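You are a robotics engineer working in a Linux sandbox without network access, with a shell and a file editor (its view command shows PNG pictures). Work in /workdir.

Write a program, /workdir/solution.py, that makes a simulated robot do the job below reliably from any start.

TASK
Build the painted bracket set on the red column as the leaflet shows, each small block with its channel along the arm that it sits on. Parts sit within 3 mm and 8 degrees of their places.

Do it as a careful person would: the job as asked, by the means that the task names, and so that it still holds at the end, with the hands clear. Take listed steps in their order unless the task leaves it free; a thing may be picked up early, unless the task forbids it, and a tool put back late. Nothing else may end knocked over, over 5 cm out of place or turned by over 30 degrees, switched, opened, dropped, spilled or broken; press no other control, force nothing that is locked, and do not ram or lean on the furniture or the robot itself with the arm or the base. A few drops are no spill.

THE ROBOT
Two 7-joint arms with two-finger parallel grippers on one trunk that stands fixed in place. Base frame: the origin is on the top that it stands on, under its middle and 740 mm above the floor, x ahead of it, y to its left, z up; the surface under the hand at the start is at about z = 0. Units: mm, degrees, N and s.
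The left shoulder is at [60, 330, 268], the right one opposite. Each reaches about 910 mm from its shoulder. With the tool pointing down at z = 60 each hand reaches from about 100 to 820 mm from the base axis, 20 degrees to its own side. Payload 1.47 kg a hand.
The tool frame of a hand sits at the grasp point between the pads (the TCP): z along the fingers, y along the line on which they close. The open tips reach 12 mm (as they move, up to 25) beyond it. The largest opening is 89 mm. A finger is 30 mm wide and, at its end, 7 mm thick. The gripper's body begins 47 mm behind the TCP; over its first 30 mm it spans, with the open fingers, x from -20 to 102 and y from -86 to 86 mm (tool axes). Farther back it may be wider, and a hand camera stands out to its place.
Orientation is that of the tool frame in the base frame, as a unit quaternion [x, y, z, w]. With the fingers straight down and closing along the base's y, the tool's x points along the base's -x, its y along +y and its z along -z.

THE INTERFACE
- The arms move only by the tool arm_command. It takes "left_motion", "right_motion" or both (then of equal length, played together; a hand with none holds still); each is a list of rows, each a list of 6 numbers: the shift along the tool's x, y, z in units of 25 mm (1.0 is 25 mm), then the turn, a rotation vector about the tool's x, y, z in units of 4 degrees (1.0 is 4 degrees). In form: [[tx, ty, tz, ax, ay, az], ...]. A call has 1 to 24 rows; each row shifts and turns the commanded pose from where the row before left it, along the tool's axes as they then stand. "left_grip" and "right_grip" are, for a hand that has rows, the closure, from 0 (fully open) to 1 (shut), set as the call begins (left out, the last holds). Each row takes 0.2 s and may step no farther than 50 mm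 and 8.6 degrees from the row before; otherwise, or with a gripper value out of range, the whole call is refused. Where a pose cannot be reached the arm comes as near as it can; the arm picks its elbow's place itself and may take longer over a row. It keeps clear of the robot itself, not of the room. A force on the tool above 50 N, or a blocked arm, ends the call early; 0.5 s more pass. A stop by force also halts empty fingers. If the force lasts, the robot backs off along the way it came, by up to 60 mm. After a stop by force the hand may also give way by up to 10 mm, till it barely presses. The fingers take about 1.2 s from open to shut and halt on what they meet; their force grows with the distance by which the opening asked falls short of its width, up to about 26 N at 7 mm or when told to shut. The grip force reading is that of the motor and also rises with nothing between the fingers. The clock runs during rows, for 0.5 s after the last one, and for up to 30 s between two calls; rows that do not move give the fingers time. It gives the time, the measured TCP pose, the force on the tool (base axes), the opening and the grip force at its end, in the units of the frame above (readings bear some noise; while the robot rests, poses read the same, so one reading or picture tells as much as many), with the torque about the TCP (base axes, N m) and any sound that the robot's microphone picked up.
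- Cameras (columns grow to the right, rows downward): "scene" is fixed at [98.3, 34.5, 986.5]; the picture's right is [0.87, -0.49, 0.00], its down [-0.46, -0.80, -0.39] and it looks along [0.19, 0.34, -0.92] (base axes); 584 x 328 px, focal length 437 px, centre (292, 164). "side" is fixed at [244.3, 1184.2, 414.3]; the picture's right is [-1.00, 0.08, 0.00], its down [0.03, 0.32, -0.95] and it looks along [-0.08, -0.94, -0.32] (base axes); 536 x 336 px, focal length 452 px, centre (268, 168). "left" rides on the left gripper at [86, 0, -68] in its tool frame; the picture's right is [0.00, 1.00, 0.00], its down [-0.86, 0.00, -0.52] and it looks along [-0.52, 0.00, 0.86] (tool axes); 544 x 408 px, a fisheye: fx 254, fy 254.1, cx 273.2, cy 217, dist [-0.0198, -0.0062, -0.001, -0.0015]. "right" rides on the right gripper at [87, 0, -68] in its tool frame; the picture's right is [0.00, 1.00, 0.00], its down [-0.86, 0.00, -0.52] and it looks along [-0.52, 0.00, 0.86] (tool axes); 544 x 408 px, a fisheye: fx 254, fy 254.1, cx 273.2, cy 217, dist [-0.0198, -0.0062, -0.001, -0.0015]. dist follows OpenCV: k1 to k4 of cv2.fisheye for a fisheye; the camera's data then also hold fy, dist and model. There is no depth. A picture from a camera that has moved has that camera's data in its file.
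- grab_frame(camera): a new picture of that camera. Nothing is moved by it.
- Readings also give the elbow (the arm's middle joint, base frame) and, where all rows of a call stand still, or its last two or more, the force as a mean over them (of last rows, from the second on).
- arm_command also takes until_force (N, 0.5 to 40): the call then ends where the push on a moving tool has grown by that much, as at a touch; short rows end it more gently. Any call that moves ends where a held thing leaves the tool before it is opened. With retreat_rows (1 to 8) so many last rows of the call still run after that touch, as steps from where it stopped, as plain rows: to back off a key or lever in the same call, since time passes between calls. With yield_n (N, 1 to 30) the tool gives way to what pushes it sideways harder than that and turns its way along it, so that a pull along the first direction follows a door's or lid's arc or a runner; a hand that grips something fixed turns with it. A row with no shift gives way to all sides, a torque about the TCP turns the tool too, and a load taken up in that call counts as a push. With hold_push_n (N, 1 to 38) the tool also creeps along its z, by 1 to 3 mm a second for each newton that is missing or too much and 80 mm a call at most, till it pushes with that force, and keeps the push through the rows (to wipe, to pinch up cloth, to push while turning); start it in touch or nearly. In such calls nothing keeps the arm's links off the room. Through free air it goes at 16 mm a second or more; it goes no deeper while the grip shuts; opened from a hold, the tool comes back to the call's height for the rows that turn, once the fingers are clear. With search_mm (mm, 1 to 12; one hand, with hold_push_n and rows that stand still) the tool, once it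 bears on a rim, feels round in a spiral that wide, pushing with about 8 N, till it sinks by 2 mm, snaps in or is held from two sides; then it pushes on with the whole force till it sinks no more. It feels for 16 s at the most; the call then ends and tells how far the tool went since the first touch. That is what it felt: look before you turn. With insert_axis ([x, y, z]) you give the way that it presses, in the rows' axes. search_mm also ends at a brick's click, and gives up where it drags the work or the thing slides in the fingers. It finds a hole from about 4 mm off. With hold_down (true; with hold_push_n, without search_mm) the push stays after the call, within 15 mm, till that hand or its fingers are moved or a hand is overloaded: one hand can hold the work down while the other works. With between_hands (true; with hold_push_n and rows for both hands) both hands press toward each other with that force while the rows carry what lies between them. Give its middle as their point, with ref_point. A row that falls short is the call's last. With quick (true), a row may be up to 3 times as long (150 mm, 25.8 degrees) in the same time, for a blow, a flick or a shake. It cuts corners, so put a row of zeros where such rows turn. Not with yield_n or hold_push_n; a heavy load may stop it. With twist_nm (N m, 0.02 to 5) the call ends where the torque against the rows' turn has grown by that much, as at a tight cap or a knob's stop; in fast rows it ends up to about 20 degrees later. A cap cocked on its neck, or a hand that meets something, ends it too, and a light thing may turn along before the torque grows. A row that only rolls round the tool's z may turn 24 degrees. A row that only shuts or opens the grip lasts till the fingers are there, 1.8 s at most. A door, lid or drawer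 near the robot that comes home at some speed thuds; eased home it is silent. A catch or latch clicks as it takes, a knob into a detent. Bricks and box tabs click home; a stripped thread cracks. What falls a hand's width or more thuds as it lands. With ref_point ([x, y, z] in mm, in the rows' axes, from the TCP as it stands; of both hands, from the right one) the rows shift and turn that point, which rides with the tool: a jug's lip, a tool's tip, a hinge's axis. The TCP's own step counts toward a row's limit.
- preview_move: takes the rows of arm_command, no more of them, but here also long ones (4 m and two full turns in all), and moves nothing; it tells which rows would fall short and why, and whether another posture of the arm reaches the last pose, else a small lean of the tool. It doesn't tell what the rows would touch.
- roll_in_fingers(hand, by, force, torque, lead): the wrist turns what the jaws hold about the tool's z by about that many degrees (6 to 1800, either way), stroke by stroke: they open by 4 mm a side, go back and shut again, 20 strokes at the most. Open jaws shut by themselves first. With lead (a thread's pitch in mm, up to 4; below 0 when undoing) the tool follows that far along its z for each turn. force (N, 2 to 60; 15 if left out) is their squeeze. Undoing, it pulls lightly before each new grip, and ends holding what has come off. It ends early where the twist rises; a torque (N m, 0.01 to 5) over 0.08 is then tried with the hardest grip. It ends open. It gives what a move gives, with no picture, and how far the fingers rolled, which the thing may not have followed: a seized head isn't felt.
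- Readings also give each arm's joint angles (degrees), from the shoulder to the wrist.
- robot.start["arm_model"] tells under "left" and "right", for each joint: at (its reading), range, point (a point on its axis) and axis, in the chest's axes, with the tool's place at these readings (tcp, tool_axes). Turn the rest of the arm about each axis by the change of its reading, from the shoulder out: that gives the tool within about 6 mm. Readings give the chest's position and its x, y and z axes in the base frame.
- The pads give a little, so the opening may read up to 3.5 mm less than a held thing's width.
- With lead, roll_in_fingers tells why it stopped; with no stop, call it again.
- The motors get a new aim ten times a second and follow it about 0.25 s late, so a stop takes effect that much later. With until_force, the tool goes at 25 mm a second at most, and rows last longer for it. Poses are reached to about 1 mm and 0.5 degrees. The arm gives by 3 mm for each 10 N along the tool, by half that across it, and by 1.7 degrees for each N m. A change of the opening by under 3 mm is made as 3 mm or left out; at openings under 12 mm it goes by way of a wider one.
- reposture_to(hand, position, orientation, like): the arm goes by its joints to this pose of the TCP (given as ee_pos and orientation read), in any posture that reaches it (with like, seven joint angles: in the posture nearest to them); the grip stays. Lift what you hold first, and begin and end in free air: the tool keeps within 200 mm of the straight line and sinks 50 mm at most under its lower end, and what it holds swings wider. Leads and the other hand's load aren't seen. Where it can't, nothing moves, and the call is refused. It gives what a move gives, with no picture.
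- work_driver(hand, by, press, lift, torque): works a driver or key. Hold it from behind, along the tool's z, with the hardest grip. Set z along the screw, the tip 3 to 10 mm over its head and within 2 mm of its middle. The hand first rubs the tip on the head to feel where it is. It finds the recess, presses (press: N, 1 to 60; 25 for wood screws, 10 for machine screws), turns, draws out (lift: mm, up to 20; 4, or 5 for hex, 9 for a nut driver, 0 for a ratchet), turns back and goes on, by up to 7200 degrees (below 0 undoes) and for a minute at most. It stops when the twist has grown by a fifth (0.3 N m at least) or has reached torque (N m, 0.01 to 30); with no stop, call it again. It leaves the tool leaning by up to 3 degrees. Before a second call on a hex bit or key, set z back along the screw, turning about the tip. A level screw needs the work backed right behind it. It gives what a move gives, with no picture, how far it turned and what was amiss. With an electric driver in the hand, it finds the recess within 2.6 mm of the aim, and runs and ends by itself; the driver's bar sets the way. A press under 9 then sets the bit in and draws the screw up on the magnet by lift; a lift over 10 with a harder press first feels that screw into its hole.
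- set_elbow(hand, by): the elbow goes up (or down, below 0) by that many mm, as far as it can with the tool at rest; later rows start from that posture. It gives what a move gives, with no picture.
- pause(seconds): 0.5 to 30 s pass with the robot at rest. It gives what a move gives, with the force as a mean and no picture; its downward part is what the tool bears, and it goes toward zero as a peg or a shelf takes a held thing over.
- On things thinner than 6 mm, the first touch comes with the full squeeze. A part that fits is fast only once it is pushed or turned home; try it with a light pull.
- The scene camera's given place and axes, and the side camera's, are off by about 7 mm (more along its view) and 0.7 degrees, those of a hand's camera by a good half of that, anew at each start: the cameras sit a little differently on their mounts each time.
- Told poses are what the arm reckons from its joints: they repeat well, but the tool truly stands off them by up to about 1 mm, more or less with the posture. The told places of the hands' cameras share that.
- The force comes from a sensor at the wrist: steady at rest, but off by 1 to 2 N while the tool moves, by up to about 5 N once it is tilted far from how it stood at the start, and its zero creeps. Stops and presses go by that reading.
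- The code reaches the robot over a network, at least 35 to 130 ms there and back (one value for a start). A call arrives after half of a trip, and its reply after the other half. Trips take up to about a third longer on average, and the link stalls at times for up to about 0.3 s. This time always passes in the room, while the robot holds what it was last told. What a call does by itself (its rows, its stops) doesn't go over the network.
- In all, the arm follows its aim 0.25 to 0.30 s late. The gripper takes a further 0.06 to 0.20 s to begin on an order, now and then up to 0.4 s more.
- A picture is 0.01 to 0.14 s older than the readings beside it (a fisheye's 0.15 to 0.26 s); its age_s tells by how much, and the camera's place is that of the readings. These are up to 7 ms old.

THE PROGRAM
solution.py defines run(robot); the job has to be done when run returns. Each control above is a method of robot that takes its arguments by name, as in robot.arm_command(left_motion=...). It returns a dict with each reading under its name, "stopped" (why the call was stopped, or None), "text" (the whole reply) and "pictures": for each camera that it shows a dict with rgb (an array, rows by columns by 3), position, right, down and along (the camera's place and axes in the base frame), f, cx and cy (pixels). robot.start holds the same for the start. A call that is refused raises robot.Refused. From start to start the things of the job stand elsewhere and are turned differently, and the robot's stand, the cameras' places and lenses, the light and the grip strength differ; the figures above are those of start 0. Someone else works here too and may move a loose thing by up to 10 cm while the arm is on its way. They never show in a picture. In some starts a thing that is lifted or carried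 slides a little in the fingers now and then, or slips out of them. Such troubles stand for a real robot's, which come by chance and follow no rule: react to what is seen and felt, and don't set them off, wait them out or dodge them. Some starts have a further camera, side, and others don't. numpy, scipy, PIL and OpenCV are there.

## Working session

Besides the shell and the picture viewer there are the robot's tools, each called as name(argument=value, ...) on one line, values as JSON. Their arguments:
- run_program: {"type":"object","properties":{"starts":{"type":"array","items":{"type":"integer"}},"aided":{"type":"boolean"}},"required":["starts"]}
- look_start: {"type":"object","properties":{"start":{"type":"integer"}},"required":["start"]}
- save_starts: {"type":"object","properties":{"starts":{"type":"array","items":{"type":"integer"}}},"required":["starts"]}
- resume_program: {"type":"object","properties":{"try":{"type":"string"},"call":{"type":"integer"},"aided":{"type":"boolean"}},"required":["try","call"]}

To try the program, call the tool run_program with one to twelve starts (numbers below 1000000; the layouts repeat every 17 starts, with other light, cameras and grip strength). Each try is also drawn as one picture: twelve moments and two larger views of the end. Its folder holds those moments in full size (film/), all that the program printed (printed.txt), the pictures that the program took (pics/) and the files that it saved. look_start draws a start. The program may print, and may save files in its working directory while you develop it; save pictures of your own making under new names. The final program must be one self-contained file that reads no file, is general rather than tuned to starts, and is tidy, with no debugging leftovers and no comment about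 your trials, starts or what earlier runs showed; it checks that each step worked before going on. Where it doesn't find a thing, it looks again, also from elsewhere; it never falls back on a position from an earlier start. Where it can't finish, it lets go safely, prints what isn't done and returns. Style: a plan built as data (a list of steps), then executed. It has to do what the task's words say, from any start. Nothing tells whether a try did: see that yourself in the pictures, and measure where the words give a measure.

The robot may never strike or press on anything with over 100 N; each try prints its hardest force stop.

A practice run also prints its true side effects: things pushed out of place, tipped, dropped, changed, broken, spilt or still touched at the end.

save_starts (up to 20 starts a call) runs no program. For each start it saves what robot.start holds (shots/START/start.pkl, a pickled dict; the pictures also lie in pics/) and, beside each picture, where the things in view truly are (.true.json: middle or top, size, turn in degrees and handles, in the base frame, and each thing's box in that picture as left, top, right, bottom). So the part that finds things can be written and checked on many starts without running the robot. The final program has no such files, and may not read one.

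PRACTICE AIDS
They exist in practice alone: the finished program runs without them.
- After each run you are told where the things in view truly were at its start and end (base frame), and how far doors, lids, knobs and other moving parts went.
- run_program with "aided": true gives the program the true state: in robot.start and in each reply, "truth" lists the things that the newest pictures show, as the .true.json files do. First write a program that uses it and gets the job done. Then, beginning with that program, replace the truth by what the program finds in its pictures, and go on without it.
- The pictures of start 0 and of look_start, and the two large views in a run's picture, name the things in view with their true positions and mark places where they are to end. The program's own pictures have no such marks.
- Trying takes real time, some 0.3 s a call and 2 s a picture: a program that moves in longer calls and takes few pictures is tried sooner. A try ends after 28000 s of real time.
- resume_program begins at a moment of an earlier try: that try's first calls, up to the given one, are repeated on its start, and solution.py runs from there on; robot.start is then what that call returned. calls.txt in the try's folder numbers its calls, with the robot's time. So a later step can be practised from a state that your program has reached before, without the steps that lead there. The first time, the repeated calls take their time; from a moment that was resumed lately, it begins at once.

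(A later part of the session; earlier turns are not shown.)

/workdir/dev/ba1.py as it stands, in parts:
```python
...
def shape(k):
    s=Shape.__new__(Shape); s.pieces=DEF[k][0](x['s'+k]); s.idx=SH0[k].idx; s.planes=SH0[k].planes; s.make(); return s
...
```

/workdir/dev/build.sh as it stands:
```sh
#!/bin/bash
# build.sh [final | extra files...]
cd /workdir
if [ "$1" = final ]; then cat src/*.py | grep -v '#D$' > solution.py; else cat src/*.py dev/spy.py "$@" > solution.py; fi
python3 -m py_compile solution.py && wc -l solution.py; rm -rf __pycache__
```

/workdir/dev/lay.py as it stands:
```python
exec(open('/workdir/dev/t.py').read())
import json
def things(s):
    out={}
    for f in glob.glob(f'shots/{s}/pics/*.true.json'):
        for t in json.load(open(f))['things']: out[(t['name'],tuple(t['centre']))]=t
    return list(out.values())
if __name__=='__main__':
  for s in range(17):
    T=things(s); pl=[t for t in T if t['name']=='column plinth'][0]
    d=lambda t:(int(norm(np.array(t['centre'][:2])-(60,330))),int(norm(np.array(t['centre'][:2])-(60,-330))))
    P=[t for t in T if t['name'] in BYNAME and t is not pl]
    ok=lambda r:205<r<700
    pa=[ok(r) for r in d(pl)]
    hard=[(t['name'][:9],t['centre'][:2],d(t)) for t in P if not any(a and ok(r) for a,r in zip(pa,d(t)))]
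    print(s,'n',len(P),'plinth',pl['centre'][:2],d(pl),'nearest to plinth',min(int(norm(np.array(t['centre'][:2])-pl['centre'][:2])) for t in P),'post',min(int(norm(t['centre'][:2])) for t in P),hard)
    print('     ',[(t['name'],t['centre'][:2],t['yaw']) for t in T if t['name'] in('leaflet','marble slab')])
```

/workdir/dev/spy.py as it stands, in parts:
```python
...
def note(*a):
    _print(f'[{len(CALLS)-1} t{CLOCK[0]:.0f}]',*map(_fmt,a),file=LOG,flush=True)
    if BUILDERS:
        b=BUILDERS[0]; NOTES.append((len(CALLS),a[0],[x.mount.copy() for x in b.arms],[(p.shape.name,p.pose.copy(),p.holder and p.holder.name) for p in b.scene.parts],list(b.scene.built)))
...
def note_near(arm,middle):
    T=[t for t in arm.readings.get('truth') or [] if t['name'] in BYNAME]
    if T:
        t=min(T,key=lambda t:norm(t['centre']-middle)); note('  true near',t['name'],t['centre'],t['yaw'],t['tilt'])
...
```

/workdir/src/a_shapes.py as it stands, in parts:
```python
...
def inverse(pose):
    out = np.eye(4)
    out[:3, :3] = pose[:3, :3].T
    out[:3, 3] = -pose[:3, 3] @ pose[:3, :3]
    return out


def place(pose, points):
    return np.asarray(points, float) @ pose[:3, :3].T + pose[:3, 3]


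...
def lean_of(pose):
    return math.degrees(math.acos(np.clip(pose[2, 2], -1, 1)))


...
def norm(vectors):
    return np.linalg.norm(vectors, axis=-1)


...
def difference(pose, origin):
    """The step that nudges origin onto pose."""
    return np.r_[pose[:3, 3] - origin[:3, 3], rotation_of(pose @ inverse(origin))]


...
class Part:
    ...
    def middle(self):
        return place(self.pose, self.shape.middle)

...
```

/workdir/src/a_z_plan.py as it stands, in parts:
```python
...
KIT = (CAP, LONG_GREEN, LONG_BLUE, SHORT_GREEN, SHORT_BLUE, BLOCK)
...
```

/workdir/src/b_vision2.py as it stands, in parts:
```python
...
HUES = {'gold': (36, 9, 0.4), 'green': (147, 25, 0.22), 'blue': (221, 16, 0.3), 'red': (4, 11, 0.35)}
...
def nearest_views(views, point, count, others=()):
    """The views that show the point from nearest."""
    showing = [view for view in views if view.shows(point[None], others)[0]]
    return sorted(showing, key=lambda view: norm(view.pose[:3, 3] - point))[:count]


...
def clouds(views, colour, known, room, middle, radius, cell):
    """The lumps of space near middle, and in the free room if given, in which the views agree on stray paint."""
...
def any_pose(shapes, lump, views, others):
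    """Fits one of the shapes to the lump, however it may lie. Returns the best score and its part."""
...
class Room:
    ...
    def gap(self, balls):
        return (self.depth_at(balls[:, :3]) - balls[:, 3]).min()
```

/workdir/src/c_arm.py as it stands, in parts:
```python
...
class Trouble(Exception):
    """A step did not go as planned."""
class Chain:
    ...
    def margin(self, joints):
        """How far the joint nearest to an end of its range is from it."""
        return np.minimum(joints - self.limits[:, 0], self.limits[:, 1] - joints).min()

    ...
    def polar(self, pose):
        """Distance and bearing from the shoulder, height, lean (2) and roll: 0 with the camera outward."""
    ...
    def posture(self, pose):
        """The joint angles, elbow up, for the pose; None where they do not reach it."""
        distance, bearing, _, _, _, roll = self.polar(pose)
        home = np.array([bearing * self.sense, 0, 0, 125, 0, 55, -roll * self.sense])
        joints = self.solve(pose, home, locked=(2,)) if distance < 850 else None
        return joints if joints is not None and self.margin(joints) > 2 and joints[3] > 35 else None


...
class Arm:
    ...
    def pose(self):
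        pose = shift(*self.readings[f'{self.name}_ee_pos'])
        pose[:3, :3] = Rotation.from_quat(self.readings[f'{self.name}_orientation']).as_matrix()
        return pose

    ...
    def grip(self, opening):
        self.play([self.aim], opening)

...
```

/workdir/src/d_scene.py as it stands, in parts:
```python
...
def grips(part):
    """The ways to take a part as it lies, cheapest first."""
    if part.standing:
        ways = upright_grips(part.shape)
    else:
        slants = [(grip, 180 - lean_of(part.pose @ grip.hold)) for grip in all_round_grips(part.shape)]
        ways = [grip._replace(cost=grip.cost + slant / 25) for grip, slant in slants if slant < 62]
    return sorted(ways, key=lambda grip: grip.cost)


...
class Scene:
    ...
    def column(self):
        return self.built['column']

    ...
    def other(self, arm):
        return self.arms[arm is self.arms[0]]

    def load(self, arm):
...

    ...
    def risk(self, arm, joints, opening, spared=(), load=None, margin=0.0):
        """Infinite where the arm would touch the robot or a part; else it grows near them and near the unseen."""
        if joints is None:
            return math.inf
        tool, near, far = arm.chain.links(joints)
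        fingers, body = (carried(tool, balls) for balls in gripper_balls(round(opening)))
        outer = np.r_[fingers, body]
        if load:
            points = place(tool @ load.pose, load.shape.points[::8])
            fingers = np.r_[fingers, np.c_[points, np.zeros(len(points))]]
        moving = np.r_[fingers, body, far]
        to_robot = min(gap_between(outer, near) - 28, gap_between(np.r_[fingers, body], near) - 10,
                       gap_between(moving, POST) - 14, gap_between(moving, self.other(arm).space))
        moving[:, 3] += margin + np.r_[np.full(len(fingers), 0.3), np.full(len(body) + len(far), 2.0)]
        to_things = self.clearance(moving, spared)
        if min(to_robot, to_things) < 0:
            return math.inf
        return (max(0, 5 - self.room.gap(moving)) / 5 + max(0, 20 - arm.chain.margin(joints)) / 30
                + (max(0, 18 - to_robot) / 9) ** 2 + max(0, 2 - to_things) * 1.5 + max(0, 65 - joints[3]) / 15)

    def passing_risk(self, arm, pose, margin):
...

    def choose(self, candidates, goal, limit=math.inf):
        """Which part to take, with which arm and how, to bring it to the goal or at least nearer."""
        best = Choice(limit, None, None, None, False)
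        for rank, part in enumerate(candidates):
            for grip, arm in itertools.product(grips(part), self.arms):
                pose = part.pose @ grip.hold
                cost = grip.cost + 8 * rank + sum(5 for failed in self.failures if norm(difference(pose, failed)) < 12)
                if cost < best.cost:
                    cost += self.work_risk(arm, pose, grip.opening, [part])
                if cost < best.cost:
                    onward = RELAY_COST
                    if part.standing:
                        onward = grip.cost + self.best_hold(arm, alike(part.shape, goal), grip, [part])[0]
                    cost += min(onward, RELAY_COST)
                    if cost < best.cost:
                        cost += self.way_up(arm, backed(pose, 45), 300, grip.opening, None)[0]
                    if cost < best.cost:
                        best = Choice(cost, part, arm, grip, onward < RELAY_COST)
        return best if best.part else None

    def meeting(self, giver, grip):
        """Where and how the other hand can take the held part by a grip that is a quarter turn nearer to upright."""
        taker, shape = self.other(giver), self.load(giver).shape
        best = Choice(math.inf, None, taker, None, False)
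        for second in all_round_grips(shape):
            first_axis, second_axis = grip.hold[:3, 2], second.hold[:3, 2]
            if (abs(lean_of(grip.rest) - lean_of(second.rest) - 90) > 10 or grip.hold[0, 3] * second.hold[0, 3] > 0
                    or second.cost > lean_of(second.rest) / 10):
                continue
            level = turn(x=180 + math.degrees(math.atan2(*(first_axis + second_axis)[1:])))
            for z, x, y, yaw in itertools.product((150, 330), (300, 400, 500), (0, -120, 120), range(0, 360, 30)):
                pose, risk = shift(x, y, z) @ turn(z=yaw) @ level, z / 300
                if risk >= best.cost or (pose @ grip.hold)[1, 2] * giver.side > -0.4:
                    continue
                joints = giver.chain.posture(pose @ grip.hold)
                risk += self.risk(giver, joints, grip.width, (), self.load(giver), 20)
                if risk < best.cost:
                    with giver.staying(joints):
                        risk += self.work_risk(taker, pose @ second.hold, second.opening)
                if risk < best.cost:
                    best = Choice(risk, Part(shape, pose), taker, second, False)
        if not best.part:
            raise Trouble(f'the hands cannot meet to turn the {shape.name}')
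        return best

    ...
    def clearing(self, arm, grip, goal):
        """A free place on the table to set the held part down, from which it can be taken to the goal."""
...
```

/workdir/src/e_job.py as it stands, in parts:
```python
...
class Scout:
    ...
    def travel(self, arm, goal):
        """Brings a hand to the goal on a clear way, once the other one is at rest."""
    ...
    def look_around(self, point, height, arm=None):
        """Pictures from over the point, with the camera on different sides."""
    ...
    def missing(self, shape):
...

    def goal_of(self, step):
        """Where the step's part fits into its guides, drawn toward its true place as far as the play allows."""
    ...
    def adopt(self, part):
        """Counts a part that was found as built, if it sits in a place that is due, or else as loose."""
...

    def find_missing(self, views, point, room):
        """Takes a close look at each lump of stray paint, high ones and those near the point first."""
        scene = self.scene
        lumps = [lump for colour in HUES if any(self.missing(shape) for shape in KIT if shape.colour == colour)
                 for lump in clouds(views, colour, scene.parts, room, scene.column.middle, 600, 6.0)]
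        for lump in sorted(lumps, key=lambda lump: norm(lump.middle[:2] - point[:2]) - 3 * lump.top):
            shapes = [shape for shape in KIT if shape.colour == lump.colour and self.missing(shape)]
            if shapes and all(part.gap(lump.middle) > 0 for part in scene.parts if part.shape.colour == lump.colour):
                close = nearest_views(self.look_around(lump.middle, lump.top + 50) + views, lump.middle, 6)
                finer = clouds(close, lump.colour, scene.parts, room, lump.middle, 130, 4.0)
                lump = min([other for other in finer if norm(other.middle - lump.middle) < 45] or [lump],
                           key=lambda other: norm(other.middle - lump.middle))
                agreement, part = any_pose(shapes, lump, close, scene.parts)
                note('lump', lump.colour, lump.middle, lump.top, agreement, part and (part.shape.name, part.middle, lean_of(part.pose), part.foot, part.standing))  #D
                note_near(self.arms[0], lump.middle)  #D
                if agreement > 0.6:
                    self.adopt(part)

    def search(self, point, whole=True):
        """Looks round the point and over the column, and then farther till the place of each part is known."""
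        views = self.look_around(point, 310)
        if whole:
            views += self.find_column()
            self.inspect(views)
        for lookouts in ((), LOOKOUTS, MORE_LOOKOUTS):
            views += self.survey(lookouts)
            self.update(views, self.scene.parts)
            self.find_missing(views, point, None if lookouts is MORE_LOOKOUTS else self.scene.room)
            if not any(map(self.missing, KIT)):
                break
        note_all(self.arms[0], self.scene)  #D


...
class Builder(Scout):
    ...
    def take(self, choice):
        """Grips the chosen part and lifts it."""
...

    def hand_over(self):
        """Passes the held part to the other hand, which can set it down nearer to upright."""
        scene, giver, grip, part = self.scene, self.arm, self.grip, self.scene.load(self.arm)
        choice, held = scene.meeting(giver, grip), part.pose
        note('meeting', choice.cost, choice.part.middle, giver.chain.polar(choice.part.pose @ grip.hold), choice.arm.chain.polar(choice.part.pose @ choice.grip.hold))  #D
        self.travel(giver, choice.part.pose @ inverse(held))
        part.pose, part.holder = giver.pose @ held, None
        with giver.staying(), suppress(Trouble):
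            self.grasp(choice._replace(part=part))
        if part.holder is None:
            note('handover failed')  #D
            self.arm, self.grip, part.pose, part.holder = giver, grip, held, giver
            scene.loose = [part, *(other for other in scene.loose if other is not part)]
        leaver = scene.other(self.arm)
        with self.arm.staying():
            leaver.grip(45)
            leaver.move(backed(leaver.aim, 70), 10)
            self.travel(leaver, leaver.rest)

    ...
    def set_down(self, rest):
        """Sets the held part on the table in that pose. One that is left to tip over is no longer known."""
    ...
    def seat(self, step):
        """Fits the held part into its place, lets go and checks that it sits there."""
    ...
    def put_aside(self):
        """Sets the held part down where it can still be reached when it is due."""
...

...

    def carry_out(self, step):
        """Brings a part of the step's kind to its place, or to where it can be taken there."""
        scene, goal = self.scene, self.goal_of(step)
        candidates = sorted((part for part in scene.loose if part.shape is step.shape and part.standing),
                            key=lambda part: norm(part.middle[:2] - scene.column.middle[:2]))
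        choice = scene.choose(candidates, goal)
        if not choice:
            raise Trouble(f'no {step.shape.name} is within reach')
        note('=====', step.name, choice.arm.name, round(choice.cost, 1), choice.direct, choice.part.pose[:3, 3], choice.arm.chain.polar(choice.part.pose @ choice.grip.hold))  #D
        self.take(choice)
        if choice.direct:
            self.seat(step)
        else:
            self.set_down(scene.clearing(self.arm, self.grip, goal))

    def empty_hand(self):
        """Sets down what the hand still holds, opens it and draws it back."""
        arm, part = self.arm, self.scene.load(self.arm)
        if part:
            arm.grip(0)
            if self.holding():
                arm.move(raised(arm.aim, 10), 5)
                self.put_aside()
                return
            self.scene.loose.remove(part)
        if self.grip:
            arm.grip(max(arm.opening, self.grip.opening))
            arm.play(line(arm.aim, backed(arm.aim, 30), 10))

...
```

```bash
cd /workdir && python3 - <<'EOF'
import re
p='src/e_job.py'; s=open(p).read()
old=s[s.index("    def find_missing("):s.index("    def search(")]
new='''    def find_missing(self, views, point, room, barren=()):
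        """Takes a close look at each lump of stray paint, high ones and those near the point first."""
        scene = self.scene
        lumps = [lump for colour in HUES if any(self.missing(shape) for shape in KIT if shape.colour == colour)
                 for lump in clouds(views, colour, scene.parts, room, scene.column.middle, 600, 6.0)
                 if all(norm(lump.middle - middle) > 15 for middle in barren)]
        for lump in sorted(lumps, key=lambda lump: norm(lump.middle[:2] - point[:2]) - 3 * lump.top):
            barren = [*barren, lump.middle]
            views = views + self.look_around(lump.middle, lump.top + 50)
            close = nearest_views(views, lump.middle, 6)
            finer = clouds(close, lump.colour, scene.parts, room, lump.middle, 130, 4.0)
            lump = min([other for other in finer if norm(other.middle - lump.middle) < 45] or [lump],
                       key=lambda other: norm(other.middle - lump.middle))
            shapes = [shape for shape in KIT if shape.colour == lump.colour and self.missing(shape)]
            agreement, part = any_pose(shapes, lump, close, scene.parts)
            note('lump', lump.colour, lump.middle, lump.top, agreement, part and (part.shape.name, part.middle, lean_of(part.pose), part.foot, part.standing))  #D
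            note_near(self.arms[0], lump.middle)  #D
            if agreement > 0.6:
                self.adopt(part)
                self.find_missing(views, point, room, barren[:-1])
                return

'''
s=s.replace(old,new)
old=s[s.index("    def carry_out("):s.index("    def empty_hand(")]
new='''    def uncover(self, shape):
        """Moves aside a part that leaves the fingers no room at a loose one of that shape."""
        scene = self.scene
        wanted = [part for part in scene.loose if part.shape is shape]
        gaps = {other: min((other.gap(place(part.pose, shape.points)) for part in wanted if part is not other),
                           default=math.inf) for other in scene.loose}
        choice = scene.choose(sorted((other for other in gaps if gaps[other] < 40), key=gaps.get), None)
        if not choice:
            raise Trouble(f'no {shape.name} is within reach')
        note('===== uncover', choice.part.shape.name, choice.arm.name, round(choice.cost, 1), choice.part.middle)  #D
        self.take(choice)
        self.put_aside()

    def carry_out(self, step):
        """Brings a part of the step's kind to its place, or to where it can be taken there."""
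        scene, goal = self.scene, self.goal_of(step)
        candidates = sorted((part for part in scene.loose if part.shape is step.shape and part.standing),
                            key=lambda part: norm(part.middle[:2] - scene.column.middle[:2]))
        choice = scene.choose(candidates, goal)
        if not choice:
            self.uncover(step.shape)
            return
        note('=====', step.name, choice.arm.name, round(choice.cost, 1), choice.direct, choice.part.pose[:3, 3], choice.arm.chain.polar(choice.part.pose @ choice.grip.hold))  #D
        self.take(choice)
        if choice.direct:
            self.seat(step)
        else:
            self.set_down(scene.clearing(self.arm, self.grip, goal))

'''
s=s.replace(old,new)
s=s.replace('''        self.travel(giver, choice.part.pose @ inverse(held))
        part.pose''','''        scene.failures.append(choice.part.pose @ grip.hold)
        self.travel(giver, choice.part.pose @ inverse(held))
        scene.failures.pop()
        part.pose''')
open(p,'w').write(s)

p='src/d_scene.py'; s=open(p).read()
s=s.replace('''    def choose(self, candidates, goal, limit=math.inf):
        """Which part to take, with which arm and how, to bring it to the goal or at least nearer."""''','''    def mistrust(self, pose):
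        """The added cost of a pose of the tool at which something has gone wrong before."""
        return sum(5 for failed in self.failures if norm(difference(pose, failed)) < 12)

    def choose(self, candidates, goal, limit=math.inf):
        """Which part to take, with which arm and how, to bring it to the goal, if any, or at least nearer."""''')
s=s.replace("cost = grip.cost + 8 * rank + sum(5 for failed in self.failures if norm(difference(pose, failed)) < 12)","cost = grip.cost + 8 * rank + self.mistrust(pose)")
s=s.replace("                    if part.standing:\n                        onward","                    if goal is not None:\n                        onward")
s=s.replace("risk += self.risk(giver, joints, grip.width, (), self.load(giver), 20)","risk += self.risk(giver, joints, grip.width, (), self.load(giver), 20) + self.mistrust(pose @ grip.hold)")
s=s.replace("+ max(0, 2 - to_things) * 1.5 + max(0, 65 - joints[3]) / 15)","+ max(0, 2 - to_things) * 1.5\n                + max(0, 65 - joints[3]) / 15 + max(0, 25 - joints[5]) / 8)")
open(p,'w').write(s)
p='src/c_arm.py'; s=open(p).read()
s=s.replace("self.margin(joints) > 2 and joints[3] > 35 else None","self.margin(joints) > 2 and joints[3] > 35 and joints[5] > 8 else None")
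open(p,'w').write(s)
EOF
cat dev/plan.py; cat dev/spy.py; cat dev/n.sh; grep -n "efus" runs/023_start9/printed.txt | head
```

```text
exec(open('/workdir/dev/lay.py').read().split("if __name__")[0])
import time,sys,os
os.chdir('/workdir')
def setup(s):
    st=pickle.load(open(f'shots/{s}/start.pkl','rb')); rd=dict(st)
    arms=[Arm(None,n,rd) for n in ('left','right')]; S=Scene(arms); P=truthparts(things(s))
    S.room.depth=S.room.depth*0+500.
    col=[p for p in P if p.shape is COLUMN][0]; S.built['column']=col; S.loose=[p for p in P if p is not col]
    col.pose=nearest(alike(COLUMN,col.pose),shift(*col.pose[:3,3])@ACROSS)
    S.outline=ConvexHull(np.vstack([place(p.pose,p.shape.corners)[:,:2] for p in P]+[a.chain.shoulder[:2] for a in arms]))
    for a in arms: a.aim=a.rest
    return S,arms,col
def simulate(S,col,steps,quiet=4):
    out=[]
    for step in steps:
        for part in [p for p in S.loose if not hasattr(p,'mv')]:
            with S.foreseeing(part.shape) as goal: later=S.choose([part],goal)
            part.mv=1
            if True:
                c=S.choose([part],goal,later.cost-5.5 if later else math.inf)
                if c:
                    A=c.arm; S.other(A).aim=S.other(A).rest; g=part.pose@c.grip.hold; S.route(A,backed(g,40),c.grip.width+20); A.aim=backed(g,45); part.mv=1
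                    part.pose=inverse(c.grip.hold); part.holder=A
                    with S.foreseeing(part.shape):
                        to=S.clearing(A,c.grip,goal)
                    S.route(A,raised(backed(to@c.grip.hold,30),15),c.grip.width,part)
                    part.pose=to; part.holder=None; A.aim=backed(to@c.grip.hold,45); out.append(f'ASIDE({part.shape.name[:7]} {A.name[0]}{c.cost:.1f} {later and round(later.cost)} {to[:2,3].round()})')
        goal=col.pose@step.place
        for k in range(5):
            c=S.choose(sorted([p for p in S.loose if p.shape is step.shape],key=lambda p:norm(p.middle[:2]-col.middle[:2])),goal)
            if not c: out.append(step.name+':NONE'); return out
            A=c.arm; S.other(A).aim=S.other(A).rest; g=c.part.pose@c.grip.hold; txt=f'{step.name[:7]}{step.name[-2:]}:{A.name[0]}{c.cost:.1f}'; loud=c.cost>quiet
            try:
                v=S.route(A,backed(g,40),c.grip.width+20); A.aim=backed(g,45)
                c.part.pose=inverse(c.grip.hold); c.part.holder=A
                if c.direct: to=S.best_hold(A,alike(step.shape,goal),c.grip)[1]
                else: to=S.clearing(A,c.grip,goal); txt+='R'
                v=S.route(A,raised(to@c.grip.hold,60),c.grip.width,c.part)
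            except Trouble as e: txt+=' '+str(e)+str((c.part.holder is not None,g[:3,3].round(),A.chain.polar(g).round(),A.chain.polar(A.aim).round())); to=goal; loud=True
            if loud: out.append(txt)
            c.part.pose=to; c.part.holder=None; A.aim=backed(to@c.grip.hold,45)
            if c.direct: S.loose.remove(c.part); S.built[step.name]=c.part; break
    return out
if __name__=='__main__':
  for s in range(int(sys.argv[1]),17,2):
    S,arms,col=setup(s); t0=time.time(); out=simulate(S,col,PLAN); print(s,round(time.time()-t0),' '.join(out),flush=True)

import pickle, time
np.set_printoptions(precision=2,suppress=True,linewidth=250)
BYNAME={'column plinth':COLUMN,'large cap block':CAP,'small block':BLOCK,'short green arm':SHORT_GREEN,'short blue arm':SHORT_BLUE,'long green arm':LONG_GREEN,'long blue arm':LONG_BLUE}
def truthparts(T): return [Part(BYNAME[t['name']],shift(*t['centre'][:2],0)@turn(z=t['yaw'])) for t in T if t['name'] in BYNAME]
_print=print
CALLS=[]; NOTES=[]; LOG=open('notes.txt','w'); BUILDERS=[]; CLOCK=[0]
def _fmt(a): return f'{a:.2f}' if isinstance(a,float) else '['+' '.join(map(_fmt,a))+']' if isinstance(a,(list,tuple)) else str(a)
def note(*a):
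    _print(f'[{len(CALLS)-1} t{CLOCK[0]:.0f}]',*map(_fmt,a),file=LOG,flush=True)
    if BUILDERS:
        b=BUILDERS[0]; NOTES.append((len(CALLS),a[0],[x.mount.copy() for x in b.arms],[(p.shape.name,p.pose.copy(),p.holder and p.holder.name) for p in b.scene.parts],list(b.scene.built)))
def note_truth(arm,scene):
    T=arm.readings.get('truth')
    if T: note('  truth',[(t['name'][:8],t['centre'],t['yaw'],t['tilt']) for t in T if t['centre'][2]>100 and t['name'] in BYNAME][-3:])
def probe(*a): pass
def note_held(arm,part):
    m=place(arm.pose,part.middle); T=[t for t in arm.readings.get('truth') or [] if BYNAME.get(t['name']) is part.shape]
    if T:
        t=min(T,key=lambda t:norm(t['centre']-m)); note('  true held',arm.pose[:3,:3].T@(t['centre']-m),'tilt',t['tilt'],'mine',lean_of(arm.pose@part.pose))
def note_near(arm,middle):
    T=[t for t in arm.readings.get('truth') or [] if t['name'] in BYNAME]
    if T:
        t=min(T,key=lambda t:norm(t['centre']-middle)); note('  true near',t['name'],t['centre'],t['yaw'],t['tilt'])
def note_all(arm,scene):
    for t in arm.readings.get('truth') or []:
        if t['name'] in BYNAME and not any(p.shape is BYNAME[t['name']] and norm(p.middle-t['centre'])<5 for p in scene.parts): note('  UNKNOWN',t['name'],t['centre'],t['yaw'],t['tilt'],t['foot_top_z'])
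_init=Builder.__init__
def _init2(s,r): _init(s,r); BUILDERS.append(s)
Builder.__init__=_init2
class Spy:
    def __init__(s,r): s.r=r; s.start=r.start; s.Refused=r.Refused; CALLS.append(('start',{},dict(r.start)))
    def __getattr__(s,n):
        def f(**k):
            try: out=getattr(s.r,n)(**k)
            except s.Refused as e: CALLS.append((n,k,{'refused':str(e)})); note('REFUSED',n,str(e)); raise
            CALLS.append((n,k,dict(out))); CLOCK[0]=out.get('clock',CLOCK[0])
            extra=[l for l in out['text'].split('\n') if not l.startswith(('stops so far','clock','left_','right_','chest','picture','left joints','right joints'))]
            if n!='grab_frame' and extra and not (len(extra)==1 and 'until_force' in k and 'force on the tool changed' in extra[0]): note('  text',n,extra)
            return out
        return f
def print(*a,**k):
    _print(*a,**k)
    if 'file' not in k: note('PRINT',*a)
def spied(fn):
    def run(robot):
        t0=time.process_time()
        try: fn(Spy(robot))
        finally:
            pickle.dump((CALLS,NOTES),open('log.pkl','wb')); _print('calls',len(CALLS),'pictures',sum(c[0]=='grab_frame' for c in CALLS),'cpu',round(time.process_time()-t0))
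    return run
run=spied(run)
#!/bin/bash
# n.sh run [pattern]
grep -v "rated\|  truth" /workdir/runs/$1/notes.txt | awk '/ prepare /{f=1} f' | grep -E "${2:-.}" | sed 's/  */ /g; s/\[ /[/g' | cut -c1-${W:-200}
1:exp setback the right arm refused: it found no way there; nothing moved
```

```bash
cd /workdir && dev/build.sh && (OMP_NUM_THREADS=1 timeout 560 python3 dev/plan.py 0 > /tmp/p0.txt 2>&1 & OMP_NUM_THREADS=1 timeout 560 python3 dev/plan.py 1 > /tmp/p1.txt 2>&1; wait; cat /tmp/p0.txt /tmp/p1.txt | cut -c1-400)
```

```text
1934 solution.py
0 8 ASIDE(small b l4.6 None [335. 595.])
2 8 long grrm:l5.6
4 6 
6 6 
8 6 
10 7 lower b 3:r4.1
12 6 upper b 1:r5.7
14 7 long grrm:l7.6
16 8 lower b 4:l5.8 upper b 2:l5.6
1 7 lower b 3:l5.8 upper b 2:l6.0
3 7 
5 7 long grrm:l5.6
7 7 ASIDE(small b l7.0 None [170. 670.]) lower b 4:l4.4 upper b 2:l5.6
9 7 
11 9 lower b 2:l7.2 lower b 4:l4.5 upper b 2:l4.5
13 7 upper b 3:l4.3
15 7 lower b 3:l6.6
```

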